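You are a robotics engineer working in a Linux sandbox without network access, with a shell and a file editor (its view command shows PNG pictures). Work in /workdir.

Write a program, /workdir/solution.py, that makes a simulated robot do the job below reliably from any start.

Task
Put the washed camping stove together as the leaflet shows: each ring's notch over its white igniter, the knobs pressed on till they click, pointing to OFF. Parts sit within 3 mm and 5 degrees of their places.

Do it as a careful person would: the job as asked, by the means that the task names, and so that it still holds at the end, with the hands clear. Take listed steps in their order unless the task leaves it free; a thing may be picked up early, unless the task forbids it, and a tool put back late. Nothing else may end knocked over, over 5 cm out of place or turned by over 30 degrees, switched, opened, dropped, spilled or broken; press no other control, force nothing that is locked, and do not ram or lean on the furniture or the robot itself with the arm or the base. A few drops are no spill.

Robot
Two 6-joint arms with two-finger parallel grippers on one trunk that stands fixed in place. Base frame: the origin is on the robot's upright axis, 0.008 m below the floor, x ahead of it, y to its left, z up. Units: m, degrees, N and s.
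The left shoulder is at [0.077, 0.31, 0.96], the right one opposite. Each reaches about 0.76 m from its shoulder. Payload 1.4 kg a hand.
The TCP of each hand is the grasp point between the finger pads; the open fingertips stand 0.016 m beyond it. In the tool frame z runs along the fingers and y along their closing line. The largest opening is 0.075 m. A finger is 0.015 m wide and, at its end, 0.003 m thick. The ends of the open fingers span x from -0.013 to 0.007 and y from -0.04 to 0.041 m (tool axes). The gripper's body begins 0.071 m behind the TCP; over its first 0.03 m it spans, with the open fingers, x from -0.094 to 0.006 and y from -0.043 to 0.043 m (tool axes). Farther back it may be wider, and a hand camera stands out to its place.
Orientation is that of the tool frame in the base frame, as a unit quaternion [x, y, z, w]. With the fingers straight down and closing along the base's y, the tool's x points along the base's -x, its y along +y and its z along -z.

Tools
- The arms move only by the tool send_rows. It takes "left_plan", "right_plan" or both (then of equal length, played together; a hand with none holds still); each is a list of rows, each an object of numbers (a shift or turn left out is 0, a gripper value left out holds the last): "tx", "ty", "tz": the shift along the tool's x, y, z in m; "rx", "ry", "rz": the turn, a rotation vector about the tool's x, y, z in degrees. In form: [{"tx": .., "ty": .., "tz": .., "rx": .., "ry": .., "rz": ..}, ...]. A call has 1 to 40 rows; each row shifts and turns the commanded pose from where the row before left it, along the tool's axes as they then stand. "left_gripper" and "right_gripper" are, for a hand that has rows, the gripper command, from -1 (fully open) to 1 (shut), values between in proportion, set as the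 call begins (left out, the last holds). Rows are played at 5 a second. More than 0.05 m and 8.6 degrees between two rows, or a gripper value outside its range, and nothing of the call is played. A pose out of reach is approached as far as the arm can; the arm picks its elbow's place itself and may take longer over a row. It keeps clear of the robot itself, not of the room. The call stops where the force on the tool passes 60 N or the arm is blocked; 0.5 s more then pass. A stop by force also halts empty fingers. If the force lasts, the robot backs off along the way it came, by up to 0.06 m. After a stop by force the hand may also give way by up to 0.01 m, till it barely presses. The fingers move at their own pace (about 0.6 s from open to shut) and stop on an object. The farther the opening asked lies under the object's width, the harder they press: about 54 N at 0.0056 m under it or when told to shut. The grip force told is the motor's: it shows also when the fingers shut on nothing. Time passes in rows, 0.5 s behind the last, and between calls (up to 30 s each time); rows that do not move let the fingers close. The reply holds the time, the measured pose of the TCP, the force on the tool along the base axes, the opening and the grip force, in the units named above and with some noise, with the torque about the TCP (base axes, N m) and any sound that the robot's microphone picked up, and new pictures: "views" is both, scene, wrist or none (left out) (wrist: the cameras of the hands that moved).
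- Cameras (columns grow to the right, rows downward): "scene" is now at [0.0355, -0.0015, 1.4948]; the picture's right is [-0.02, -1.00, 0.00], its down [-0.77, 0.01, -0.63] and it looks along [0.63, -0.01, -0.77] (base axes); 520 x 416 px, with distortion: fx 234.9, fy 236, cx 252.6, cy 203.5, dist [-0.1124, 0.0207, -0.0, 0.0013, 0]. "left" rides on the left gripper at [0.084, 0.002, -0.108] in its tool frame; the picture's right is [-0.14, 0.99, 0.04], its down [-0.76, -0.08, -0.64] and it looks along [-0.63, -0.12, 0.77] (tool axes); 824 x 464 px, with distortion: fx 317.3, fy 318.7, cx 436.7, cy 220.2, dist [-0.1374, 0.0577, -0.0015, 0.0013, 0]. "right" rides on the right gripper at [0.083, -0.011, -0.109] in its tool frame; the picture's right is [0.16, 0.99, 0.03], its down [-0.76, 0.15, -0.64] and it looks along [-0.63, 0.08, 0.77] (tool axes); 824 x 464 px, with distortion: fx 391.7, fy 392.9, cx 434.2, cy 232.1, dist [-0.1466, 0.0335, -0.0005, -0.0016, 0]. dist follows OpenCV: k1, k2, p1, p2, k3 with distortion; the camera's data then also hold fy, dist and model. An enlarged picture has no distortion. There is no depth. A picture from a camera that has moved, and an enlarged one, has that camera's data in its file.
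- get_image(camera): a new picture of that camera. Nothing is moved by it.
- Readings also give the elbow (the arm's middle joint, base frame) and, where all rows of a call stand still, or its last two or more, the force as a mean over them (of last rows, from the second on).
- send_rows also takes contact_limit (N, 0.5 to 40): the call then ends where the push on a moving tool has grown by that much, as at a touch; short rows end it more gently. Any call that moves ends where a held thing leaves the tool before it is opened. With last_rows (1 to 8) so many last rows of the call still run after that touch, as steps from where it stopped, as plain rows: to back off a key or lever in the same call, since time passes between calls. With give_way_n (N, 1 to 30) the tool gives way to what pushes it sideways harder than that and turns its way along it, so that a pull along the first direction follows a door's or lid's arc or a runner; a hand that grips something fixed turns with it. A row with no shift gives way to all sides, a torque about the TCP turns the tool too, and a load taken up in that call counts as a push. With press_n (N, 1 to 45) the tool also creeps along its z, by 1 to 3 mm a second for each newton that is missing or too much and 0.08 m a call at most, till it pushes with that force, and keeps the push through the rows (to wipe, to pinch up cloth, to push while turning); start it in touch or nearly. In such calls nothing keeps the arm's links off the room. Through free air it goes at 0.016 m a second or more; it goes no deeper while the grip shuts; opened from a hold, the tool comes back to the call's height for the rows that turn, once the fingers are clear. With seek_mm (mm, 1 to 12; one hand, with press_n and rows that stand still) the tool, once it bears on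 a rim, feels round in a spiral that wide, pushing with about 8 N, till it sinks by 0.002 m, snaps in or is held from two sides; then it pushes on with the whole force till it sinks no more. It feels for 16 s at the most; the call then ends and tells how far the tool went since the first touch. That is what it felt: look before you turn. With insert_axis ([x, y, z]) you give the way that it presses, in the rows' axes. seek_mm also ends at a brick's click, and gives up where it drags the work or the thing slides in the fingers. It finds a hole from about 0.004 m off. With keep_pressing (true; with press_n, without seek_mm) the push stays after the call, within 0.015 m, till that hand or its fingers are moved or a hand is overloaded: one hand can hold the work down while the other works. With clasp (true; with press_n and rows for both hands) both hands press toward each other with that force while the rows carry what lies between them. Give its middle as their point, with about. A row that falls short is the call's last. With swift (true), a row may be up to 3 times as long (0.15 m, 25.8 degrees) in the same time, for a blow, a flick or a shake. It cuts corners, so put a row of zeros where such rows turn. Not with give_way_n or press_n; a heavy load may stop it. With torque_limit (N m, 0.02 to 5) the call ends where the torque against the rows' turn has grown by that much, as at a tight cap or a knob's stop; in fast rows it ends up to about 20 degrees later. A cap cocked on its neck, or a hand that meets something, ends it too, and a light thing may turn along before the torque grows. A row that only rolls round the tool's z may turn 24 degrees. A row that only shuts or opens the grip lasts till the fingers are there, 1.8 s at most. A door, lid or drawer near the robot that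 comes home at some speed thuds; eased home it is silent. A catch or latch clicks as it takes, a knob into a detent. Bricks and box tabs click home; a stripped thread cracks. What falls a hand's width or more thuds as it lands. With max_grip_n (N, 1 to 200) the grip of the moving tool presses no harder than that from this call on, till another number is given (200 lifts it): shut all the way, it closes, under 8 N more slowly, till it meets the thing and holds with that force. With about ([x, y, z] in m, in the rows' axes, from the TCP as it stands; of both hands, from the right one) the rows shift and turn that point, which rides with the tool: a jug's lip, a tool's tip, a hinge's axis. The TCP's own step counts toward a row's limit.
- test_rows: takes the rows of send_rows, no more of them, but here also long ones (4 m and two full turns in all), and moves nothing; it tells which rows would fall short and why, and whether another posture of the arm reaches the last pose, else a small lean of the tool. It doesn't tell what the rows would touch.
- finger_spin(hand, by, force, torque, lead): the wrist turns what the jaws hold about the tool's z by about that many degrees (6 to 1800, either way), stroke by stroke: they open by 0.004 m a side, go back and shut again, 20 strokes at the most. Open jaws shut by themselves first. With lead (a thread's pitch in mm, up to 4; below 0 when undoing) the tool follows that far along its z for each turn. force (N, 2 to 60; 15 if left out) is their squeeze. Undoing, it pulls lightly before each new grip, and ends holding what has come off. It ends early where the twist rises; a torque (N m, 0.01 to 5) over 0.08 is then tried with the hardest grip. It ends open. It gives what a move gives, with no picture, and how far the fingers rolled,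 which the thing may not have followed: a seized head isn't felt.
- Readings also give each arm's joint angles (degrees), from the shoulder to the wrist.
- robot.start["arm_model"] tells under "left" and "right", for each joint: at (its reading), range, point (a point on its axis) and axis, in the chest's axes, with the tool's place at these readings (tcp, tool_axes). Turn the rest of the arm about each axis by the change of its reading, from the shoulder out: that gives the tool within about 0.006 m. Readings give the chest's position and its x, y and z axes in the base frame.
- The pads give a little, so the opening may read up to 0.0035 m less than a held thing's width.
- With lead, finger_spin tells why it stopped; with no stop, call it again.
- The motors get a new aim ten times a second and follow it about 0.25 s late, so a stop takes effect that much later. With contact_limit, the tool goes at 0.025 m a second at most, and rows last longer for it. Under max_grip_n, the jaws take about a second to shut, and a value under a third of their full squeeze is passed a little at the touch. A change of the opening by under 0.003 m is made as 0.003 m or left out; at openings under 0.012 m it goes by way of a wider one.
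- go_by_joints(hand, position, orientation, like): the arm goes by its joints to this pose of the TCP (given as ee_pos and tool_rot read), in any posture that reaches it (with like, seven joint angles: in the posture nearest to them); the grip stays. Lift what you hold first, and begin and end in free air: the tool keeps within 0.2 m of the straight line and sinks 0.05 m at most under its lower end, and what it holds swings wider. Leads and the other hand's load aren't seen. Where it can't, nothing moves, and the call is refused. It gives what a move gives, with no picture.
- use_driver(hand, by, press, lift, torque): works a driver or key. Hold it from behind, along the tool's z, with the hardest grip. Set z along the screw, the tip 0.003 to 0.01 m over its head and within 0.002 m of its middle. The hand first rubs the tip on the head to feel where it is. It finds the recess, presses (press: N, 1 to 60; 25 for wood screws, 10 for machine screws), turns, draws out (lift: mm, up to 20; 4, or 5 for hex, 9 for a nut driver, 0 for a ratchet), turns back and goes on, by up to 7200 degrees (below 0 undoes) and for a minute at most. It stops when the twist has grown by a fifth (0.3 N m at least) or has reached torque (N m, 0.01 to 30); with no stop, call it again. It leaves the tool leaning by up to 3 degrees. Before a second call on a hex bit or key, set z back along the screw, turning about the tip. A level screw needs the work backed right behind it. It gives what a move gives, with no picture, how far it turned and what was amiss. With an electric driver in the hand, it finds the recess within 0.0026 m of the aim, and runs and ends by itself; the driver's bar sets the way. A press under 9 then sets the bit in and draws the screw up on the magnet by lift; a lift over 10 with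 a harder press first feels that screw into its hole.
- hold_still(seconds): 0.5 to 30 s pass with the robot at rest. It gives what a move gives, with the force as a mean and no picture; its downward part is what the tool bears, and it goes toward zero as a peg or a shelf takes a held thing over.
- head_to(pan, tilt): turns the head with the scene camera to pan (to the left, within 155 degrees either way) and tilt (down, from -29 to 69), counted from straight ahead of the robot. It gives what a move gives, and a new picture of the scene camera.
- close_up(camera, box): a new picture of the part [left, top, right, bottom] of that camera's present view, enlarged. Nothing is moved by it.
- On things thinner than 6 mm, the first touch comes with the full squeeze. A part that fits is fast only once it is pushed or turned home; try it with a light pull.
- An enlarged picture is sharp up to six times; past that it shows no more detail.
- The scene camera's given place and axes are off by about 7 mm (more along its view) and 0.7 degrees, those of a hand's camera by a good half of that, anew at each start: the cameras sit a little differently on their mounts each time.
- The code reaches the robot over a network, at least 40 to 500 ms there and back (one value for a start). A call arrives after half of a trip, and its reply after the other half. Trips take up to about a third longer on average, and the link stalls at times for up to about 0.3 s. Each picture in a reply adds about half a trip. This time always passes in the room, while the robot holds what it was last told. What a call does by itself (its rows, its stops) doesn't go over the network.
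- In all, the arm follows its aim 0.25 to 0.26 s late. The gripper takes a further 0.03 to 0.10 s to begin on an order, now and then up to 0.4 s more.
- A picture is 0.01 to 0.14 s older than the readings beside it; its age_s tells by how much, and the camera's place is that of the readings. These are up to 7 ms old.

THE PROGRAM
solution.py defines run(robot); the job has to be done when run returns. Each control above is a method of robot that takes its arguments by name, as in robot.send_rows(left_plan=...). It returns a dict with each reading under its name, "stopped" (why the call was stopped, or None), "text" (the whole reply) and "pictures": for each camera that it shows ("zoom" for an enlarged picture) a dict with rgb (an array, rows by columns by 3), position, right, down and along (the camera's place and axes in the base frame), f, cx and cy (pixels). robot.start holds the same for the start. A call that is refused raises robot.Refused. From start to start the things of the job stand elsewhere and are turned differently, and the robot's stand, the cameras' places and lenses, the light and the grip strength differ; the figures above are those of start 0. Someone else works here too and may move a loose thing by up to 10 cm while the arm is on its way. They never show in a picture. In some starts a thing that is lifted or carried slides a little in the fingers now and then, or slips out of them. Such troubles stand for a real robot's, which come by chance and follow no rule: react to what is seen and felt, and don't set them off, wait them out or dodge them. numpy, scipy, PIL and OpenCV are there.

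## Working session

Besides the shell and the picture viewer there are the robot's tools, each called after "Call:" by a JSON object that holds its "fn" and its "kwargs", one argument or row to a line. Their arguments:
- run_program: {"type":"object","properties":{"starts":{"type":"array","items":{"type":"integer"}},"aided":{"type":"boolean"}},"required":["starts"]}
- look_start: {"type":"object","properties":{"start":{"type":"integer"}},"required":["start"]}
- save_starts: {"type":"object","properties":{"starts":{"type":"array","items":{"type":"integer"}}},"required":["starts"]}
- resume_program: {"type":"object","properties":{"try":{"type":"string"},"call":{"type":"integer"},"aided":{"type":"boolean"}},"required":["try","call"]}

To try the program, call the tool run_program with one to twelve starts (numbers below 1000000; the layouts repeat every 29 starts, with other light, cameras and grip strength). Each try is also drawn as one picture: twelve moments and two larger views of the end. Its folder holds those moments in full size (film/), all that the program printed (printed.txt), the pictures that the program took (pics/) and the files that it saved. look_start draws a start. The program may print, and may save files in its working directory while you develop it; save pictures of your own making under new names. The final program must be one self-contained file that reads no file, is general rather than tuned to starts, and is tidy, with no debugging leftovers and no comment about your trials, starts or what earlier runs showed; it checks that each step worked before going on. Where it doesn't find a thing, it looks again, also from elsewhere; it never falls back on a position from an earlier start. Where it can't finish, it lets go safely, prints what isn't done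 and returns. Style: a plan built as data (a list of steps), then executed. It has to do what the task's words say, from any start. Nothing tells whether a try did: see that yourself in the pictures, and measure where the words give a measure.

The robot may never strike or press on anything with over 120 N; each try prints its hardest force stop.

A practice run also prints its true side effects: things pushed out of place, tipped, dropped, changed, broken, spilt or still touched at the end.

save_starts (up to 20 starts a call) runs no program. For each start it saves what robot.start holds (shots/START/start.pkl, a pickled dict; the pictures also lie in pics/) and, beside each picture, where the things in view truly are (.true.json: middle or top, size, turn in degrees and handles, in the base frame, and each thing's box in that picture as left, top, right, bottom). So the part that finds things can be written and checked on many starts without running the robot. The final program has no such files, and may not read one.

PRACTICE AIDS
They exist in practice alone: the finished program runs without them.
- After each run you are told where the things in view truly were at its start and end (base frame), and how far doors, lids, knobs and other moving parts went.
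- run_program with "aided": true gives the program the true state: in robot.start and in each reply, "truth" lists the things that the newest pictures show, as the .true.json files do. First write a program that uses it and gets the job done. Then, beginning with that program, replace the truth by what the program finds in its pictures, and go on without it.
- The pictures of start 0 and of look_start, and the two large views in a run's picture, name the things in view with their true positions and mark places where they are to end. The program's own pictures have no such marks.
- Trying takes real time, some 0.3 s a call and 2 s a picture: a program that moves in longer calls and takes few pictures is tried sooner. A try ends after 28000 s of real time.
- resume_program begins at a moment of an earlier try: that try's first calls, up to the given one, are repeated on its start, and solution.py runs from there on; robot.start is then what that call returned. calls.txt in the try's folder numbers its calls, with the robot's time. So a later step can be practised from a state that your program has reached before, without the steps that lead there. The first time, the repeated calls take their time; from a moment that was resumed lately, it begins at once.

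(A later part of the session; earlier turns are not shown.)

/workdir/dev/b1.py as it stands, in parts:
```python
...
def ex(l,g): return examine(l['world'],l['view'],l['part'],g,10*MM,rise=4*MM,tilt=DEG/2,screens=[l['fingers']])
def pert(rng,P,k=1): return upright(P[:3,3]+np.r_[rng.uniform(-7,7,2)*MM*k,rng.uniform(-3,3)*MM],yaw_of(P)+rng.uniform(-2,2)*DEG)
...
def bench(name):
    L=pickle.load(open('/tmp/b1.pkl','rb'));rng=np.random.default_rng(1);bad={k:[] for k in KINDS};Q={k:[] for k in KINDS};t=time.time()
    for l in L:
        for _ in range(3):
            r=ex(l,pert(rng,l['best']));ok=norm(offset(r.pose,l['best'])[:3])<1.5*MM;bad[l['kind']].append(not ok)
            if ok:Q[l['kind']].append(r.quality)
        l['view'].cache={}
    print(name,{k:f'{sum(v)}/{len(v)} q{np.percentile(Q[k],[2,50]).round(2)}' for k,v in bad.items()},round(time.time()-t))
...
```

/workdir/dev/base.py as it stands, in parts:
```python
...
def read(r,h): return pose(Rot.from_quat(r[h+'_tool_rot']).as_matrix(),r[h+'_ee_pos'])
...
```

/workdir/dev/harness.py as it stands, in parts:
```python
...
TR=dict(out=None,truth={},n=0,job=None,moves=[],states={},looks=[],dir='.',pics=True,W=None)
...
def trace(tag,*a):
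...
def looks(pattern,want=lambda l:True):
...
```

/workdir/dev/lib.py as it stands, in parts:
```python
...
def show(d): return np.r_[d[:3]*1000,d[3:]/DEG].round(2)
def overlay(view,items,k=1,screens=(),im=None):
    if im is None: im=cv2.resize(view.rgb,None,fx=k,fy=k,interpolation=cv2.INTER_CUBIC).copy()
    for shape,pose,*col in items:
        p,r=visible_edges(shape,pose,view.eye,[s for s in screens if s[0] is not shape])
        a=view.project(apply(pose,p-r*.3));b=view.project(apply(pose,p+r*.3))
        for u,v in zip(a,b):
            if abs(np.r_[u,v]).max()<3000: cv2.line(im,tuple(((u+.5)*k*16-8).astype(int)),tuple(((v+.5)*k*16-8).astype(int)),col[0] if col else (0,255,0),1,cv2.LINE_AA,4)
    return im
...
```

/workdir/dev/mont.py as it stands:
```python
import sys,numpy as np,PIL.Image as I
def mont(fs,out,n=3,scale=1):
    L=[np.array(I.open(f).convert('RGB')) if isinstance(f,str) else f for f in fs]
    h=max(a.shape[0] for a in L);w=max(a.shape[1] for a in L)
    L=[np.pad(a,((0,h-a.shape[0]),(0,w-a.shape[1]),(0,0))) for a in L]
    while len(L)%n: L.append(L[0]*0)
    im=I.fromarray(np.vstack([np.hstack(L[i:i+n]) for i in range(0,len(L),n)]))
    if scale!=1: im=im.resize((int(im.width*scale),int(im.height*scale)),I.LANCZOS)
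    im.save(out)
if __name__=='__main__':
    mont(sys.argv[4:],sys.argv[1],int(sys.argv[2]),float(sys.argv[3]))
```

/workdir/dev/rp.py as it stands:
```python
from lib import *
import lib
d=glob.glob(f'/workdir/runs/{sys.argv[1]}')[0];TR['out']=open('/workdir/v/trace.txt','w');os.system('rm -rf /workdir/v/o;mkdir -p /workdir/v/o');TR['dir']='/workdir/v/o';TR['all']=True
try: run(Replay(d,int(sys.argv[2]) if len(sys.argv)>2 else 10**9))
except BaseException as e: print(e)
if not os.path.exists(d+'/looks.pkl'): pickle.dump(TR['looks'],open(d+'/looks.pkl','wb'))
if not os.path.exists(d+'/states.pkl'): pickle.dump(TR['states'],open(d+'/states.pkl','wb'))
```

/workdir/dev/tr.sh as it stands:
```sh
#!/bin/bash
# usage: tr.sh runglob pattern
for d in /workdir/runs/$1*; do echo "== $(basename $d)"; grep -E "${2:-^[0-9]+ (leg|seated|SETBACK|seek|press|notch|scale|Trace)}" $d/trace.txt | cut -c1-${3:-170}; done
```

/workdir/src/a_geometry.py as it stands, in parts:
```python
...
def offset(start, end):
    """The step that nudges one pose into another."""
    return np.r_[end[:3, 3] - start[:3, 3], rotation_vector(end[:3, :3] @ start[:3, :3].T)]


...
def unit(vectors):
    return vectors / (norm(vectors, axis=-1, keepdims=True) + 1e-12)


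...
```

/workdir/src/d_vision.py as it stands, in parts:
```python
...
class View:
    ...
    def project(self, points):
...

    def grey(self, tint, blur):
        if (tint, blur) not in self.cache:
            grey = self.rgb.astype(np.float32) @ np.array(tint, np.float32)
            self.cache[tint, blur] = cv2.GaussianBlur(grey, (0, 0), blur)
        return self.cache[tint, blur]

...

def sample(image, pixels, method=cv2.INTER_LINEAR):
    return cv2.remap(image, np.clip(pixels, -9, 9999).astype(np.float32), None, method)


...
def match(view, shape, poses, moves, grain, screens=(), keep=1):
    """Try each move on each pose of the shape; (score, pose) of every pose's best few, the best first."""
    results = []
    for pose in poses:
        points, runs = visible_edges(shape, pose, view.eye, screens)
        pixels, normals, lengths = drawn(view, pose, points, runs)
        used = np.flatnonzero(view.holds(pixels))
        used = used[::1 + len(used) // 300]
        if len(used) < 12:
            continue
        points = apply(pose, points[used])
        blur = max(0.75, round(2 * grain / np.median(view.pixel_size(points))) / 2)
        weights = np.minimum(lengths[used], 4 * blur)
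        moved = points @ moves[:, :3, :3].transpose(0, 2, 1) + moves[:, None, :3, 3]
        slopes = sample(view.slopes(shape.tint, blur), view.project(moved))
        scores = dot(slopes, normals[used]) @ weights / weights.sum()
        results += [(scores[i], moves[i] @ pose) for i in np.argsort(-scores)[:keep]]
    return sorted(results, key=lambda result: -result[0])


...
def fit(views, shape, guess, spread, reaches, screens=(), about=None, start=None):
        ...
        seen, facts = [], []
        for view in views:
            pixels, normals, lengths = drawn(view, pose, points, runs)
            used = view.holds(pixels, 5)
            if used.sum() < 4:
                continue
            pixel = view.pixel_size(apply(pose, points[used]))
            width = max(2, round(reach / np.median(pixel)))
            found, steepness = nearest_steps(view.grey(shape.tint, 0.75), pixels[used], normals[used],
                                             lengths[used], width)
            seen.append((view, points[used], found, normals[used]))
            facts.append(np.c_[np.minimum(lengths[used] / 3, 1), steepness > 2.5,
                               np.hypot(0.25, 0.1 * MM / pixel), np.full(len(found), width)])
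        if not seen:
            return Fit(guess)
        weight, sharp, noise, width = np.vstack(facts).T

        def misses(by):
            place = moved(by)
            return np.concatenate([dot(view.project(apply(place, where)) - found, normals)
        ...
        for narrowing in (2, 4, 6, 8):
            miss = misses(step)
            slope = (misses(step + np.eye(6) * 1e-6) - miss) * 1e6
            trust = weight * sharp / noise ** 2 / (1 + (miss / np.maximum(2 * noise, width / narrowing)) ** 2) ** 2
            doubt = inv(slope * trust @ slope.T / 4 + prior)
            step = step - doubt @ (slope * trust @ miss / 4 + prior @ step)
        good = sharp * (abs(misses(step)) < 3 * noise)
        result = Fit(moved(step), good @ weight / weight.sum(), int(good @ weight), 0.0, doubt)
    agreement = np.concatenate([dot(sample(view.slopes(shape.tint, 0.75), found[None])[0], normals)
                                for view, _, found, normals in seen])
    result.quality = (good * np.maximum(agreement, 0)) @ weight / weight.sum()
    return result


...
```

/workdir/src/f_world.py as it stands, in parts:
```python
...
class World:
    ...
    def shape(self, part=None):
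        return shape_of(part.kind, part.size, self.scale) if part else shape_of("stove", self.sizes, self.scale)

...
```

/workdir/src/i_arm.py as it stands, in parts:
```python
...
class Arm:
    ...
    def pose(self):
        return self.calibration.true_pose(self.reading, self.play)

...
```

```bash
cd /workdir/dev && python - <<'E'
p='/workdir/src/d_vision.py';s=open(p).read()
i=s.index('    def grey(');j=s.index('def sample(')
s=s[:i]+'''    def relief(self, tint, blur):
        """The brightness less its soft shadows, and the direction of its gradient, fading out where that is weak."""
        if (tint, blur) not in self.cache:
            grey = self.rgb.astype(np.float32) @ np.array(tint, np.float32)
            grey, soft = (cv2.GaussianBlur(grey, (0, 0), size) for size in (blur, 3 * blur))
            slopes = np.dstack(np.gradient(grey - 0.8 * soft)[::-1])
            slopes /= np.hypot(norm(slopes, axis=2), (grey + 30) / (28 * blur))[..., None]
            self.cache[tint, blur] = grey - 0.8 * soft, slopes
        return self.cache[tint, blur]


'''+s[j:]
s=s.replace("view.slopes(shape.tint, blur)","view.relief(shape.tint, blur)[1]").replace("view.slopes(shape.tint, 0.75)","view.relief(shape.tint, 0.75)[1]").replace("view.grey(shape.tint, 0.75)","view.relief(shape.tint, 0.75)[0]").replace("steepness > 2.5","steepness > 1.7")
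open(p,'w').write(s)
E
python - <<'E' | grep -v notch
from b1 import *
bench('new')
L=pickle.load(open('/tmp/b1.pkl','rb'));D={k:[] for k in KINDS};rng=np.random.default_rng(1)
for l in L:
    for _ in range(3):
        g=pert(rng,l['best']);r=ex(l,g);d=offset(l['best'],r.pose)[:3]
        if norm(d)<1.5*MM: D[l['kind']].append([d@unit(r.pose[:3,3]-l['view'].eye)/MM,r.share])
        else: print(l['run'],l['n'],l['kind'],fmt(r),show(offset(l['best'],g)),show(offset(l['best'],r.pose)))
    l['view'].cache={}
print({k:(np.mean(v,0).round(2),np.std(v,0).round(2)) for k,v in D.items()})
E
```

```text
new {'ring': '0/108 q[0.64 0.87]', 'cap': '1/63 q[0.66 0.8 ]', 'support': '0/93 q[0.71 0.88]', 'knob': '1/81 q[0.66 0.86]'} 28
017_start0 168 cap [sh 0.66 q 0.44 n 44] [-4.52  4.51 -1.2  -0.42 -0.22  0.54] [-7.16  9.87  2.37 -1.25 -0.96  0.54]
017_start3 279 knob [sh 0.74 q 0.65 n 40] [ 1.92  1.8   1.72 -1.36  1.97  0.63] [-1.13 -1.04 -0.16 -1.13  1.4   1.  ]
{'ring': (array([-0.04,  0.95]), array([0.13, 0.07])), 'cap': (array([-0.04,  0.92]), array([0.06, 0.05])), 'support': (array([0.01, 0.93]), array([0.06, 0.05])), 'knob': (array([-0.04,  0.94]), array([0.18, 0.07]))}
```

```bash
cd /workdir/dev && sed -i 's/^except BaseException as e: print(e)/except BaseException as e: print(traceback.format_exc()[-500:] if isinstance(e,Exception) else e)/' rp.py && python rp.py 019_start21 70; grep -v "  \." ../v/trace.txt | cut -c1-130 | sed -n '1p;14,100p'; python rp.py 014_start25 120;  grep -v "  [.:]" ../v/trace.txt | tail -12 | cut -c1-130
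```

```text
kdir/src/j_job.py", line 161, in look
    look = Look(arm)
  File "/workdir/src/h_survey.py", line 24, in __init__
    self.whole = camera.picture()
                 ~~~~~~~~~~~~~~^^
  File "/workdir/src/i_arm.py", line 147, in picture
    view = take_picture(self.robot, self.name, box)
  File "/workdir/src/h_survey.py", line 11, in take_picture
    return View(robot.get_image(camera=camera)["pictures"][camera])
                ~~~~~~~~~~~~~~~~~~~~~~~~~~~~~~~~~~~~~~~~~~^^^^^^^^
KeyError: 'left'

7 found 0.8905 ('medium', 'small', 'large') [sh 0.70 q 0.61 n 276]
35 stove R [sh 0.96 q 0.84 n 327] (-1.0 -1.4 0.1 -0.1 0.0 0.0)
37 stove R [sh 0.92 q 0.81 n 287] (0.4 -2.6 0.4 0.1 -0.0 -0.0)
37 scale 1.05 1.052
43 follow [sh 0.92 q 0.81 n 368] (0.0 0.3 0.0 -0.0 -0.0 -0.0)
44 lead support 0.9254 [sh 0.89 q 0.86 n 177]
46 lead support 0.9034 [sh 0.91 q 0.86 n 177]
46 lead support 0.8946 [sh 0.91 q 0.87 n 184]
47 lead small cap 0.9711 [sh 0.99 q 0.93 n 65]
48 lead large cap 0.9649 [sh 0.94 q 0.90 n 62]
49 lead medium cap 0.9539 [sh 1.00 q 0.94 n 66]
49 lead knob 0.937 [sh 1.00 q 0.95 n 67]
49 lead knob 0.9126 [sh 0.99 q 0.94 n 66]
49 lead knob 0.8989 [sh 0.97 q 0.92 n 69]
51 lead small ring 0.582 [sh 1.00 q 0.94 n 115]
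51 lead large ring 0.5681 [sh 0.98 q 0.91 n 149]
51 lead medium ring 0.5614 [sh 0.98 q 0.92 n 129]
51   : support [0.6  0.42 0.73] None truth-est [-3.3 -0.4  0. ] yaw 0.3 tilt 0/0.2
51   : support [0.81 0.35 0.73] None truth-est [-3.1  1.5 -0.1] yaw 0.5 tilt 0/0.2
51   : support [ 0.71 -0.47  0.73] None truth-est [ 3.4  0.5 -0. ] yaw 0.9 tilt 0/0.2
51   : small cap [ 0.5  -0.21  0.73] None truth-est [ 1.7 -0.8 -0.3] yaw 0.0 tilt 0/0.2
51   : large cap [ 0.48 -0.04  0.73] None truth-est [ 0.3 -1.7 -0.3] yaw 0.0 tilt 0/0.2
51   : medium cap [0.5  0.14 0.73] None truth-est [-1.3 -1.5 -0.3] yaw 0.0 tilt 0/0.2
51   : knob [ 0.68 -0.33  0.73] None truth-est [ 2.1 -0.1  0.3] yaw 1.0 tilt 0/0.0
51   : knob [ 0.51 -0.1   0.73] None truth-est [ 0.3 -1.   0.3] yaw 1.1 tilt 0/0.0
51   : knob [0.52 0.08 0.73] None truth-est [-0.8 -1.5  0.3] yaw 0.8 tilt 0/0.0
51   : small ring [ 0.47 -0.36  0.73] None truth-est [ 3.  -1.8  0.3] yaw -0.0 tilt 0/0.0
51   : large ring [0.5  0.27 0.73] None truth-est [-1.6 -1.3  0.3] yaw 0.7 tilt 0/0.0
51   : medium ring [ 0.55 -0.28  0.73] None truth-est [ 2.2 -0.9  0.3] yaw 0.2 tilt 0/0.0
51 missing []
seat the rings with their notches over the igniters: something holds the left hand back
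/src/h_survey.py", line 73, in look
    look = Look(self)
  File "/workdir/src/h_survey.py", line 24, in __init__
    self.whole = camera.picture()
                 ~~~~~~~~~~~~~~^^
  File "/workdir/src/h_survey.py", line 64, in picture
    view = take_picture(self.robot, "scene", box)
  File "/workdir/src/h_survey.py", line 11, in take_picture
    return View(robot.get_image(camera=camera)["pictures"][camera])
                ~~~~~~~~~~~~~~~~~~~~~~~~~~~~~~~~~~~~~~~~~~^^^^^^^^
KeyError: 'scene'

51 missing []
51 leg medium ring 0 left lean 10 w 47.1 open 59 head 150 from [0.31 0.27] to [0.54 0.38] last True
53 stove L [sh 0.93 q 0.85 n 92] (1.6 0.1 -0.3 -0.1 -0.1 0.1)
53 surprise 1.982
53 spot medium ring [sh 0.98 q 0.93 n 129] moved (-0.5 -0.2 0.6 0.2 -0.1 -0.1) truth-est [0.6 0.  0.1] yaw -0.3 tilt 0/0.1
56 down (0.3 -0.9 3.5 -0.2 -0.2 -0.1) -0.00578
57 down (-0.9 0.2 -0.3 0.2 0.3 -0.1) -0.006145
58 stove L [sh 0.96 q 0.83 n 69] (0.3 -0.9 -0.6 -0.1 0.1 -0.1)
58 surprise 1.813
58 spot medium ring [sh 0.98 q 0.93 n 130] moved (-0.1 0.2 0.1 0.1 -0.1 0.1) truth-est [ 0.7 -0.1 -0. ] yaw -0.4 tilt 0/0.2
59 width 0.046 0.04708
61 SETBACK something holds the left hand back
```

Call:
{"fn": "run_program", "kwargs": {
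  "starts": [0,3,21,24,10,27],
  "aided": true
}}

```text
start 0: the program ran to its end; ended at 807 s after 507 calls; force stops 0; side effects: none; picture: runs/020_start0/film.png
truly, at the start (base frame, m): medium burner ring middle [0.492, 0.27, 0.76], turned -93.0 degrees; medium burner cap middle [0.449, 0.019, 0.753], turned -111.0 degrees; pan support middle [0.608, 0.555, 0.769], turned -28.0 degrees; small burner ring middle [0.549, -0.299, 0.76], turned -165.0 degrees; small burner cap middle [0.405, -0.358, 0.753], turned 18.0 degrees; pan support middle [0.744, 0.464, 0.769], turned 139.0 degrees; large burner ring middle [0.487, -0.423, 0.76], turned 15.0 degrees; large burner cap middle [0.452, 0.11, 0.753], turned -72.0 degrees; pan support middle [0.696, -0.331, 0.769], turned 121.0 degrees; stove knob middle [0.492, 0.177, 0.76], turned 113.0 degrees; stove knob middle [0.391, -0.196, 0.76], turned -54.0 degrees; stove knob middle [0.42, -0.095, 0.76], turned -20.0 degrees; camping stove middle [0.653, 0.065, 0.784], turned -98.0 degrees
truly, at the end (base frame, m): medium burner ring middle [0.696, 0.21, 0.812], turned -98.0 degrees; medium burner cap middle [0.452, 0.017, 0.753], turned -111.0 degrees; pan support middle [0.608, 0.555, 0.769], turned -28.0 degrees; small burner ring middle [0.675, 0.062, 0.812], turned -98.0 degrees; small burner cap middle [0.446, -0.048, 0.753], turned 137.0 degrees; pan support middle [0.744, 0.464, 0.769], turned 139.0 degrees; large burner ring middle [0.654, -0.086, 0.812], turned -98.0 degrees; large burner cap middle [0.455, 0.115, 0.753], turned -72.0 degrees; pan support middle [0.696, -0.331, 0.769], turned 121.0 degrees; stove knob middle [0.492, 0.177, 0.76], turned 113.0 degrees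; stove knob middle [0.391, -0.196, 0.76], turned -54.0 degrees; stove knob middle [0.42, -0.095, 0.76], turned -20.0 degrees
put the caps on the rings: the small cap is not where it was
put the caps on the rings: the medium cap is not where it was
put the caps on the rings: the large cap has slid too far in the fingers
put the caps on the rings: the small cap is not where it was
put the caps on the rings: the medium cap is not where it was
put the caps on the rings: the large cap is not where it was
put the caps on the rings: the small cap is not where it was
put the caps on the rings: the medium cap is not where it was
put the caps on the rings: the large cap is not where it was
put the caps on the rings: the small cap is not where it was
put the caps on the rings: the medium cap is not seen in the fingers
put the caps on the rings: the large cap is not where it was
put the caps on the rings: the small cap is not where it was
put the caps on the rings: the medium cap is not where it was
Not done: put the caps on the rings; set the pan supports into the wells; press the knobs on, pointing to OFF
cpu 60

start 3: the program ran to its end; ended at 972 s after 628 calls; force stops 0; side effects: none; picture: runs/020_start3/film.png
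truly, at the start (base frame, m): medium burner ring middle [0.496, 0.155, 0.744], turned -15.0 degrees; medium burner cap middle [0.449, 0.216, 0.737], turned 50.0 degrees; pan support middle [0.458, 0.541, 0.755], turned -141.0 degrees; small burner ring middle [0.67, -0.283, 0.744], turned 129.0 degrees; small burner cap middle [0.514, 0.049, 0.737], turned -139.0 degrees; pan support middle [0.658, 0.594, 0.755], turned -80.0 degrees; large burner ring middle [0.535, -0.145, 0.744], turned -57.0 degrees; large burner cap middle [0.494, -0.033, 0.737], turned -71.0 degrees; pan support middle [0.738, -0.108, 0.755], turned 65.0 degrees; stove knob middle [0.442, 0.322, 0.744], turned -29.0 degrees; stove knob middle [0.628, -0.219, 0.744], turned 53.0 degrees; stove knob middle [0.46, 0.062, 0.744], turned 136.0 degrees
truly, at the end (base frame, m): medium burner ring middle [0.649, 0.374, 0.801], turned -82.0 degrees; medium burner cap middle [0.648, 0.375, 0.814], turned 27.0 degrees; pan support middle [0.458, 0.541, 0.755], turned -141.0 degrees; small burner ring middle [0.671, 0.212, 0.801], turned -83.0 degrees; small burner cap middle [0.505, 0.049, 0.737], turned -136.0 degrees; pan support middle [0.658, 0.594, 0.755], turned -80.0 degrees; large burner ring middle [0.691, 0.049, 0.801], turned -83.0 degrees; large burner cap middle [0.494, -0.033, 0.737], turned -71.0 degrees; pan support middle [0.738, -0.108, 0.755], turned 65.0 degrees; stove knob middle [0.442, 0.322, 0.744], turned -29.0 degrees; stove knob middle [0.628, -0.219, 0.744], turned 53.0 degrees; stove knob middle [0.46, 0.062, 0.744], turned 136.0 degrees
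seat the rings with their notches over the igniters: not in sight: medium ring
seat the rings with their notches over the igniters: something is in the way of the small ring
put the caps on the rings: the large cap is not where it was
put the caps on the rings: the small cap is not where it was
put the caps on the rings: the large cap is not where it was
put the caps on the rings: the small cap is not where it was
put the caps on the rings: the large cap is not where it was
put the caps on the rings: the small cap is not where it was
put the caps on the rings: the large cap is not where it was
put the caps on the rings: the small cap is not where it was
put the caps on the rings: the large cap is not where it was
put the caps on the rings: the small cap is not where it was
put the caps on the rings: the large cap is not where it was
put the caps on the rings: the small cap is not where it was
put the caps on the rings: the large cap is not where it was
put the caps on the rings: the small cap is not where it was
Not done: put the caps on the rings; set the pan supports into the wells; press the knobs on, pointing to OFF
cpu 130

start 21: the program ran to its end; ended at 414 s after 337 calls; force stops 0; side effects: none; picture: runs/020_start21/film.png
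truly, at the start (base frame, m): medium burner ring middle [0.546, -0.283, 0.746], turned -63.0 degrees; medium burner cap middle [0.488, 0.142, 0.738], turned 80.0 degrees; pan support middle [0.589, 0.425, 0.756], turned 106.0 degrees; small burner ring middle [0.46, -0.36, 0.746], turned 149.0 degrees; small burner cap middle [0.493, -0.209, 0.738], turned 11.0 degrees; pan support middle [0.802, 0.351, 0.756], turned 1.0 degrees; large burner ring middle [0.495, 0.267, 0.746], turned 143.0 degrees; large burner cap middle [0.468, -0.034, 0.738], turned -96.0 degrees; pan support middle [0.707, -0.465, 0.756], turned 0.0 degrees; stove knob middle [0.513, 0.079, 0.746], turned 114.0 degrees; stove knob middle [0.678, -0.332, 0.746], turned 102.0 degrees; stove knob middle [0.503, -0.103, 0.746], turned 155.0 degrees
truly, at the end (base frame, m): medium burner ring middle [0.546, -0.283, 0.746], turned -63.0 degrees; medium burner cap middle [0.488, 0.142, 0.738], turned 80.0 degrees; pan support middle [0.589, 0.425, 0.756], turned 106.0 degrees; small burner ring middle [0.678, 0.022, 0.803], turned -96.0 degrees; small burner cap middle [0.467, -0.206, 0.738], turned 17.0 degrees; pan support middle [0.802, 0.351, 0.756], turned 1.0 degrees; large burner ring middle [0.495, 0.267, 0.746], turned 143.0 degrees; large burner cap middle [0.468, -0.034, 0.738], turned -96.0 degrees; pan support middle [0.707, -0.465, 0.756], turned 0.0 degrees; stove knob middle [0.504, 0.082, 0.746], turned 109.0 degrees; stove knob middle [0.678, -0.332, 0.746], turned 102.0 degrees; stove knob middle [0.483, -0.1, 0.746], turned 154.0 degrees
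seat the rings with their notches over the igniters: the large ring can't be brought to its place
seat the rings with their notches over the igniters: the medium ring can't be brought to its place
seat the rings with their notches over the igniters: the large ring can't be brought to its place
seat the rings with their notches over the igniters: the medium ring can't be brought to its place
seat the rings with their notches over the igniters: the large ring can't be brought to its place
seat the rings with their notches over the igniters: the medium ring can't be brought to its place
seat the rings with their notches over the igniters: the large ring can't be brought to its place
seat the rings with their notches over the igniters: the medium ring can't be brought to its place
seat the rings with their notches over the igniters: the large ring can't be brought to its place
seat the rings with their notches over the igniters: the medium ring can't be brought to its place
seat the rings with their notches over the igniters: the large ring can't be brought to its place
seat the rings with their notches over the igniters: the medium ring can't be brought to its place
seat the rings with their notches over the igniters: the large ring can't be brought to its place
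seat the rings with their notches over the igniters: the medium ring can't be brought to its place
Not done: seat the rings with their notches over the igniters; put the caps on the rings; set the pan supports into the wells; press the knobs on, pointing to OFF
cpu 127

start 24: the program ran to its end; ended at 979 s after 547 calls; force stops 0; side effects: none; picture: runs/020_start24/film.png
truly, at the start (base frame, m): medium burner ring middle [0.531, -0.237, 0.749], turned -111.0 degrees; medium burner cap middle [0.336, -0.176, 0.742], turned 67.0 degrees; pan support middle [0.501, 0.496, 0.759], turned -2.0 degrees; small burner ring middle [0.428, -0.262, 0.749], turned -163.0 degrees; small burner cap middle [0.435, 0.372, 0.742], turned -92.0 degrees; pan support middle [0.701, 0.391, 0.759], turned 83.0 degrees; large burner ring middle [0.313, -0.266, 0.749], turned -28.0 degrees; large burner cap middle [0.388, -0.012, 0.742], turned 16.0 degrees; pan support middle [0.645, -0.393, 0.759], turned 66.0 degrees; stove knob middle [0.398, 0.223, 0.749], turned -1.0 degrees; stove knob middle [0.401, 0.063, 0.749], turned -140.0 degrees; stove knob middle [0.709, -0.254, 0.749], turned 140.0 degrees; camping stove middle [0.591, 0.055, 0.775], turned -99.0 degrees
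truly, at the end (base frame, m): medium burner ring middle [0.64, 0.209, 0.805], turned -99.0 degrees; medium burner cap middle [0.639, 0.209, 0.817], turned 102.0 degrees; pan support middle [0.64, 0.21, 0.813], turned -9.0 degrees; small burner ring middle [0.615, 0.051, 0.805], turned -99.0 degrees; small burner cap middle [0.615, 0.051, 0.817], turned 168.0 degrees; pan support middle [0.615, 0.05, 0.813], turned 81.0 degrees; large burner ring middle [0.59, -0.108, 0.805], turned -99.0 degrees; large burner cap middle [0.589, -0.107, 0.817], turned 36.0 degrees; pan support middle [0.59, -0.108, 0.813], turned 81.0 degrees; stove knob middle [0.518, 0.229, 0.811], turned -99.0 degrees; stove knob middle [0.492, 0.071, 0.811], turned -99.0 degrees; stove knob middle [0.709, -0.254, 0.749], turned 140.0 degrees
seat the rings with their notches over the igniters: the small ring is not where it was
press the knobs on, pointing to OFF: the knob can't be brought to its place
press the knobs on, pointing to OFF: the knob can't be brought to its place
press the knobs on, pointing to OFF: the knob can't be brought to its place
press the knobs on, pointing to OFF: the knob can't be brought to its place
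press the knobs on, pointing to OFF: the knob can't be brought to its place
press the knobs on, pointing to OFF: the knob can't be brought to its place
press the knobs on, pointing to OFF: the knob can't be brought to its place
press the knobs on, pointing to OFF: the knob can't be brought to its place
press the knobs on, pointing to OFF: the knob can't be brought to its place
press the knobs on, pointing to OFF: the knob can't be brought to its place
press the knobs on, pointing to OFF: the knob can't be brought to its place
press the knobs on, pointing to OFF: the knob can't be brought to its place
press the knobs on, pointing to OFF: the knob can't be brought to its place
press the knobs on, pointing to OFF: the knob can't be brought to its place
Not done: press the knobs on, pointing to OFF
cpu 260

start 10: the program ran to its end; ended at 728 s after 551 calls; force stops 0; side effects: none; picture: runs/020_start10/film.png
truly, at the start (base frame, m): medium burner ring middle [0.495, -0.082, 0.748], turned -131.0 degrees; medium burner cap middle [0.339, 0.215, 0.741], turned -85.0 degrees; pan support middle [0.33, 0.616, 0.758], turned 146.0 degrees; small burner ring middle [0.409, 0.051, 0.748], turned 2.0 degrees; small burner cap middle [0.423, -0.027, 0.741], turned -6.0 degrees; pan support middle [0.544, 0.631, 0.758], turned -87.0 degrees; large burner ring middle [0.283, 0.465, 0.748], turned 89.0 degrees; large burner cap middle [0.331, 0.38, 0.741], turned 9.0 degrees; pan support middle [0.742, -0.056, 0.758], turned 62.0 degrees; stove knob middle [0.619, -0.19, 0.748], turned 58.0 degrees; stove knob middle [0.338, 0.278, 0.748], turned -137.0 degrees; stove knob middle [0.629, 0.008, 0.748], turned 46.0 degrees; camping stove middle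 [0.554, 0.297, 0.772], turned -79.0 degrees
truly, at the end (base frame, m): medium burner ring middle [0.546, 0.449, 0.8], turned -78.0 degrees; medium burner cap middle [0.545, 0.449, 0.812], turned -133.0 degrees; pan support middle [0.577, 0.301, 0.808], turned 102.0 degrees; small burner ring middle [0.576, 0.301, 0.8], turned -79.0 degrees; small burner cap middle [0.576, 0.3, 0.812], turned 6.0 degrees; pan support middle [0.547, 0.449, 0.808], turned -78.0 degrees; large burner ring middle [0.605, 0.154, 0.8], turned -80.0 degrees; large burner cap middle [0.605, 0.154, 0.812], turned 51.0 degrees; pan support middle [0.605, 0.155, 0.808], turned 101.0 degrees; stove knob middle [0.492, 0.131, 0.806], turned -79.0 degrees; stove knob middle [0.432, 0.426, 0.806], turned -78.0 degrees; stove knob middle [0.462, 0.278, 0.806], turned -79.0 degrees
The stove is put together.
cpu 66

start 27: the program ran to its end; ended at 511 s after 398 calls; force stops 0; side effects: none; picture: runs/020_start27/film.png
truly, at the start (base frame, m): medium burner ring middle [0.35, -0.303, 0.748], turned 166.0 degrees; medium burner cap middle [0.361, 0.129, 0.741], turned -45.0 degrees; pan support middle [0.521, 0.48, 0.759], turned -1.0 degrees; small burner ring middle [0.313, -0.395, 0.748], turned -106.0 degrees; small burner cap middle [0.6, -0.355, 0.741], turned 27.0 degrees; pan support middle [0.689, 0.311, 0.759], turned -38.0 degrees; large burner ring middle [0.323, -0.208, 0.748], turned -157.0 degrees; large burner cap middle [0.402, 0.204, 0.741], turned -104.0 degrees; pan support middle [0.638, -0.47, 0.759], turned 174.0 degrees; stove knob middle [0.515, 0.304, 0.748], turned 63.0 degrees; stove knob middle [0.33, -0.067, 0.748], turned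 -180.0 degrees; stove knob middle [0.507, -0.35, 0.748], turned 21.0 degrees; camping stove middle [0.557, -0.039, 0.774], turned -102.0 degrees
truly, at the end (base frame, m): medium burner ring middle [0.616, 0.115, 0.805], turned -102.0 degrees; medium burner cap middle [0.616, 0.115, 0.818], turned -88.0 degrees; pan support middle [0.521, 0.48, 0.759], turned -1.0 degrees; small burner ring middle [0.58, -0.045, 0.805], turned -102.0 degrees; small burner cap middle [0.608, -0.355, 0.741], turned 27.0 degrees; pan support middle [0.689, 0.311, 0.759], turned -38.0 degrees; large burner ring middle [0.546, -0.205, 0.805], turned -102.0 degrees; large burner cap middle [0.546, -0.205, 0.818], turned -132.0 degrees; pan support middle [0.638, -0.47, 0.759], turned 174.0 degrees; stove knob middle [0.515, 0.304, 0.748], turned 63.0 degrees; stove knob middle [0.33, -0.067, 0.748], turned -180.0 degrees; stove knob middle [0.507, -0.35, 0.748], turned 21.0 degrees
seat the rings with their notches over the igniters: the large ring is not where it was
put the caps on the rings: the small cap is not where it was
put the caps on the rings: the small cap is not where it was
put the caps on the rings: the small cap has slid too far in the fingers
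put the caps on the rings: the small cap can't be brought to its place
put the caps on the rings: the small cap can't be brought to its place
put the caps on the rings: the small cap can't be brought to its place
put the caps on the rings: the small cap can't be brought to its place
put the caps on the rings: the small cap can't be brought to its place
put the caps on the rings: the small cap can't be brought to its place
put the caps on the rings: the small cap can't be brought to its place
put the caps on the rings: the small cap can't be brought to its place
put the caps on the rings: the small cap can't be brought to its place
put the caps on the rings: the small cap can't be brought to its place
put the caps on the rings: the small cap can't be brought to its place
Not done: put the caps on the rings; set the pan supports into the wells; press the knobs on, pointing to OFF
cpu 61
```

```bash
cd /workdir && dev/tr.sh 020 "^[0-9]+ (SETBACK|Trace|seated.*False)" 120
```

```text
== 020_start0
244 SETBACK the small cap is not where it was
258 SETBACK the medium cap is not where it was
289 SETBACK the large cap has slid too far in the fingers
315 SETBACK the small cap is not where it was
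329 SETBACK the medium cap is not where it was
347 SETBACK the large cap is not where it was
362 SETBACK the small cap is not where it was
377 SETBACK the medium cap is not where it was
395 SETBACK the large cap is not where it was
416 SETBACK the small cap is not where it was
438 SETBACK the medium cap is not seen in the fingers
467 SETBACK the large cap is not where it was
482 SETBACK the small cap is not where it was
496 SETBACK the medium cap is not where it was
== 020_start10
== 020_start21
128 SETBACK the large ring can't be brought to its place
148 SETBACK the medium ring can't be brought to its place
162 SETBACK the large ring can't be brought to its place
176 SETBACK the medium ring can't be brought to its place
190 SETBACK the large ring can't be brought to its place
205 SETBACK the medium ring can't be brought to its place
220 SETBACK the large ring can't be brought to its place
235 SETBACK the medium ring can't be brought to its place
250 SETBACK the large ring can't be brought to its place
263 SETBACK the medium ring can't be brought to its place
278 SETBACK the large ring can't be brought to its place
294 SETBACK the medium ring can't be brought to its place
308 SETBACK the large ring can't be brought to its place
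322 SETBACK the medium ring can't be brought to its place
== 020_start24
93 SETBACK the small ring is not where it was
487 SETBACK the knob can't be brought to its place
495 SETBACK the knob can't be brought to its place
499 SETBACK the knob can't be brought to its place
503 SETBACK the knob can't be brought to its place
507 SETBACK the knob can't be brought to its place
511 SETBACK the knob can't be brought to its place
515 SETBACK the knob can't be brought to its place
519 SETBACK the knob can't be brought to its place
523 SETBACK the knob can't be brought to its place
527 SETBACK the knob can't be brought to its place
531 SETBACK the knob can't be brought to its place
535 SETBACK the knob can't be brought to its place
539 SETBACK the knob can't be brought to its place
543 SETBACK the knob can't be brought to its place
== 020_start27
80 SETBACK the large ring is not where it was
260 SETBACK the small cap is not where it was
281 SETBACK the small cap is not where it was
324 SETBACK the small cap has slid too far in the fingers
343 SETBACK the small cap can't be brought to its place
348 SETBACK the small cap can't be brought to its place
353 SETBACK the small cap can't be brought to its place
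358 SETBACK the small cap can't be brought to its place
363 SETBACK the small cap can't be brought to its place
368 SETBACK the small cap can't be brought to its place
373 SETBACK the small cap can't be brought to its place
378 SETBACK the small cap can't be brought to its place
383 SETBACK the small cap can't be brought to its place
388 SETBACK the small cap can't be brought to its place
393 SETBACK the small cap can't be brought to its place
== 020_start3
191 SETBACK not in sight: medium ring
222 SETBACK something is in the way of the small ring
433 SETBACK the large cap is not where it was
446 SETBACK the small cap is not where it was
460 SETBACK the large cap is not where it was
473 SETBACK the small cap is not where it was
487 SETBACK the large cap is not where it was
501 SETBACK the small cap is not where it was
515 SETBACK the large cap is not where it was
529 SETBACK the small cap is not where it was
543 SETBACK the large cap is not where it was
563 SETBACK the small cap is not where it was
576 SETBACK the large cap is not where it was
590 SETBACK the small cap is not where it was
604 SETBACK the large cap is not where it was
617 SETBACK the small cap is not where it was
```

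```bash
cd /workdir && cat >> dev/harness.py <<'E'
import builtins
def print(*a,**k):
    if 'file' in k or not TR['out'] or not any(str(a[0]).startswith(s.name) for s in PLAN): builtins.print(*a,**k)
def crop_look(l,pose=None,w=170,h=110):
    v=l['view'];pose=l['pose'] if pose is None else pose
    im=overlay(v,[(l['world'].shape(l['part']),pose)],screens=[l['fingers']]);c=np.clip(v.project(l['guess'][:3,3]).astype(int),[w,h],v.size-[w,h])
    im=cv2.resize(im,(2*w,2*h),interpolation=cv2.INTER_AREA) if v.focal[0]>500 or l['kind']=='support' else im[c[1]-h:c[1]+h,c[0]-w:c[0]+w].copy()
    cv2.putText(im,f"{l['run'][9:]}/{l['n']}",(2,14),0,.5,(0,0,255));return im
E
cat > dev/lk.py <<'E'
# lk.py run start:n,n start:n  -> v/a.png crops of looks
from lib import *
ims=[]
for a in sys.argv[2:]:
    st,ns=a.split(':');ns=list(map(int,ns.split(',')))
    ims+=[crop_look(l) for l in looks(f'{sys.argv[1]}_start{st}',lambda l:l['n'] in ns) if l['run'].endswith('start'+st)]
mont(ims,'/workdir/v/a.png',3)
E
cat > dev/sg.sh <<'E'
#!/bin/bash
# sg.sh run from to [exclude regex] [width]
awk -v a=$2 -v b=$3 '$1>=a && $1<=b' /workdir/runs/$1/trace.txt | grep -vE "${4:-  [.:] |still|surprise|down|follow|missing \[\]}" | cut -c1-${5:-140}
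E
chmod +x dev/sg.sh; dev/sg.sh 020_start0 235 289; dev/sg.sh 020_start3 425 446;  dev/sg.sh 020_start27 250 324; cd dev; python lk.py 020 0:244,258,289,347,438 3:433,446 27:260,324
```

```text
239 stove R [sh 1.00 q 0.89 n 116] (0.6 -0.3 -0.5 0.0 0.0 -0.1)
239 spot small cap [sh 0.94 q 0.81 n 64] moved (0.8 0.6 0.4 0.1 0.4 0.0) truth-est [ 0.4 -1.5 -0.8] yaw 0.0 tilt 0/0.4
239 leg small cap 1 left lean 50 w 40.4 open 52 head -0 from [ 0.44 -0.05] to [0.67 0.06] last True
244 spot small cap [sh 0.53 q 0.34 n 32] moved (1.2 5.3 2.1 -0.4 -0.7 0.0) truth-est [-0.6 -6.8 -2.9] yaw 0.0 tilt 0/0.5
244 SETBACK the small cap is not where it was
256 leg medium cap 0 left lean 45 w 48.1 open 60 head -0 from [0.45 0.02] to [0.69 0.2 ] last True
258 spot medium cap [sh 0.64 q 0.51 n 42] moved (-6.7 3.3 3.0 -1.2 -0.6 0.0) truth-est [ 5.6 -4.2 -3.3] yaw 0.0 tilt 0/1.2
258 SETBACK the medium cap is not where it was
269 leg large cap 2 right lean 40 w 55.8 open 68 head -0 from [0.45 0.11] to [ 0.65 -0.09] last True
272 spot large cap [sh 0.84 q 0.72 n 58] moved (-0.7 0.6 0.6 -0.0 -0.3 0.0) truth-est [-0.3 -1.6 -0.8] yaw 0.0 tilt 0/0.1
276 spot large cap [sh 0.70 q 0.58 n 47] moved (-0.7 -0.1 0.4 -0.1 0.1 -0.0) truth-est [ 0.4 -1.5 -1.2] yaw 0.0 tilt 0/0.2
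278 width 0.0549 0.0558
282 hold large cap [sh 0.81 q 0.51 n 45] moved (0.9 0.1 -0.1 0.4 0.0 0.0) truth-est [-0.4 -1.  -1. ] yaw 0.0 tilt 0/0.3
284 stove R [sh 0.97 q 0.87 n 173] (-0.8 -0.5 0.1 -0.0 0.0 -0.1)
285 hold large cap [sh 0.79 q 0.60 n 43] moved (0.1 0.4 0.1 -0.3 -0.0 -0.0) truth-est [-0.6 -1.7 -1.6] yaw 0.0 tilt 2/1.7
288 stove R [sh 1.00 q 0.86 n 183] (-0.4 0.6 -0.3 -0.0 0.0 0.0)
289 hold large cap [sh 0.76 q 0.57 n 30] moved (6.5 2.9 -2.8 -11.3 25.2 0.7) truth-est [-8.7 -5.1  1.9] yaw 0.0 tilt 0/27.9
289 SETBACK the large cap has slid too far in the fingers
426 stove L [sh 1.00 q 0.87 n 126] (-0.1 -0.1 -0.3 -0.0 0.1 0.0)
427 hold medium cap [sh 0.98 q 0.82 n 53] moved (-0.0 0.0 0.0 -0.0 -0.0 -0.0) truth-est [-7.   4.2 -2.4] yaw 0.0 tilt 1/0.2
427 foot 0.001151 (-0.3 0.8 1.0 -0.2 -0.1 -0.1)
431 stove L [sh 0.97 q 0.84 n 130] (-0.1 -0.3 -0.3 -0.0 -0.0 -0.1)
431 spot medium cap [sh 0.94 q 0.77 n 65] moved (0.3 0.8 0.1 -0.0 0.3 -0.0) truth-est [-7.7  4.2 -1.4] yaw 0.0 tilt 0/0.3
431 seated medium cap (0.3 0.8 0.1 -0.0 0.3 -0.0) True
431 leg large cap 2 left lean 50 w 60.9 open 73 head -0 from [ 0.5  -0.03] to [0.69 0.05] last True
433 spot large cap [sh 0.42 q 0.33 n 29] moved (-8.8 0.7 2.6 -0.3 -1.2 0.0) truth-est [-39.7  15.2  -2.8] yaw 0.0 tilt 0/0.9
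433 SETBACK the large cap is not where it was
444 leg small cap 1 left lean 40 w 44.1 open 56 head -0 from [0.51 0.05] to [0.67 0.21] last True
446 spot small cap [sh 0.43 q 0.32 n 20] moved (-1.7 -1.2 1.4 0.2 -0.4 -0.0) truth-est [-39.2  16.6  -1.9] yaw 0.0 tilt 0/0.4
446 SETBACK the small cap is not where it was
250 hold large cap [sh 0.98 q 0.69 n 53] moved (0.1 -0.1 -0.0 -0.1 -0.1 0.0) truth-est [-2.  -1.5 -1.6] yaw 0.0 tilt 1/0.3
250 foot 0.001456 (1.7 -0.2 1.3 0.1 -0.3 0.2)
254 stove R [sh 0.99 q 0.90 n 189] (0.3 -0.3 -0.2 -0.0 -0.0 -0.0)
254 spot large cap [sh 0.90 q 0.75 n 62] moved (0.8 -0.5 0.4 -0.1 0.3 0.0) truth-est [-1.1 -1.2 -0.6] yaw 0.0 tilt 0/0.3
254 seated large cap (0.8 -0.5 0.4 -0.1 0.3 0.0) True
254 leg small cap 1 right lean 55 w 44.2 open 56 head -0 from [ 0.6  -0.35] to [ 0.58 -0.04] last True
256 spot small cap [sh 1.00 q 0.79 n 39] moved (-0.6 -0.2 1.7 -0.2 0.2 0.0) truth-est [-2.5 -0.7 -1.1] yaw 0.0 tilt 0/0.4
260 spot small cap [sh 0.00 q 0.00 n 0] moved (-601.7 353.1 -735.7 0.1 -0.4 -0.0) truth-est [ 548.3 -198.4  811.6] yaw 0.0 tilt 0/0.0
260 SETBACK the small cap is not where it was
269 leg small cap 1 right lean 50 w 44.2 open 56 head -0 from [ 0.6  -0.35] to [ 0.58 -0.04] last True
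271 spot small cap [sh 0.91 q 0.73 n 59] moved (0.9 0.1 -0.2 0.1 0.3 -0.0) truth-est [-2.8 -1.7 -0.8] yaw 0.0 tilt 0/0.7
281 spot small cap [sh 0.00 q 0.00 n 0] moved (-601.9 352.0 -735.5 0.0 -0.7 0.0) truth-est [ 548.3 -198.4  811.6] yaw 0.0 tilt 0/0.0
281 SETBACK the small cap is not where it was
290 leg small cap 1 right lean 45 w 44.2 open 56 head -0 from [ 0.6  -0.35] to [ 0.58 -0.04] last True
292 spot small cap [sh 0.80 q 0.68 n 51] moved (0.8 0.0 -0.3 -0.1 -0.2 0.0) truth-est [-2.8 -1.6 -0.5] yaw 0.0 tilt 0/0.6
299 spot small cap [sh 1.00 q 0.78 n 16] moved (2.3 -0.6 -0.1 -0.1 0.2 0.0) truth-est [-5.1 -1.  -0.4] yaw 0.0 tilt 0/0.8
304 width 0.0429 0.04415
309 hold small cap [sh 0.87 q 0.55 n 52] moved (6.7 0.5 -0.2 0.1 -1.5 0.1) truth-est [-7.4 -1.3 -1.1] yaw 0.0 tilt 1/0.6
311 stove R [sh 0.95 q 0.86 n 153] (-0.7 -0.7 -0.0 -0.1 0.0 -0.1)
312 hold small cap [sh 0.86 q 0.62 n 51] moved (-0.7 -0.5 0.3 0.1 -0.3 0.0) truth-est [-3.9 -3.  -0.7] yaw 0.0 tilt 1/1.4
315 stove R [sh 0.95 q 0.84 n 180] (-0.5 0.6 -0.3 -0.0 0.0 0.1)
316 hold small cap [sh 0.81 q 0.58 n 50] moved (-0.7 -0.4 0.1 -0.0 0.1 0.0) truth-est [-3.  -2.5 -0.5] yaw 0.0 tilt 0/0.4
323 stove R [sh 0.95 q 0.84 n 190] (-0.1 0.5 -0.1 0.0 0.1 0.1)
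324 hold small cap [sh 0.71 q 0.55 n 38] moved (1.3 0.3 -1.7 -13.1 17.6 0.3) truth-est [-6.1 -4.7  1.1] yaw 0.0 tilt 0/21.6
324 SETBACK the small cap has slid too far in the fingers
```

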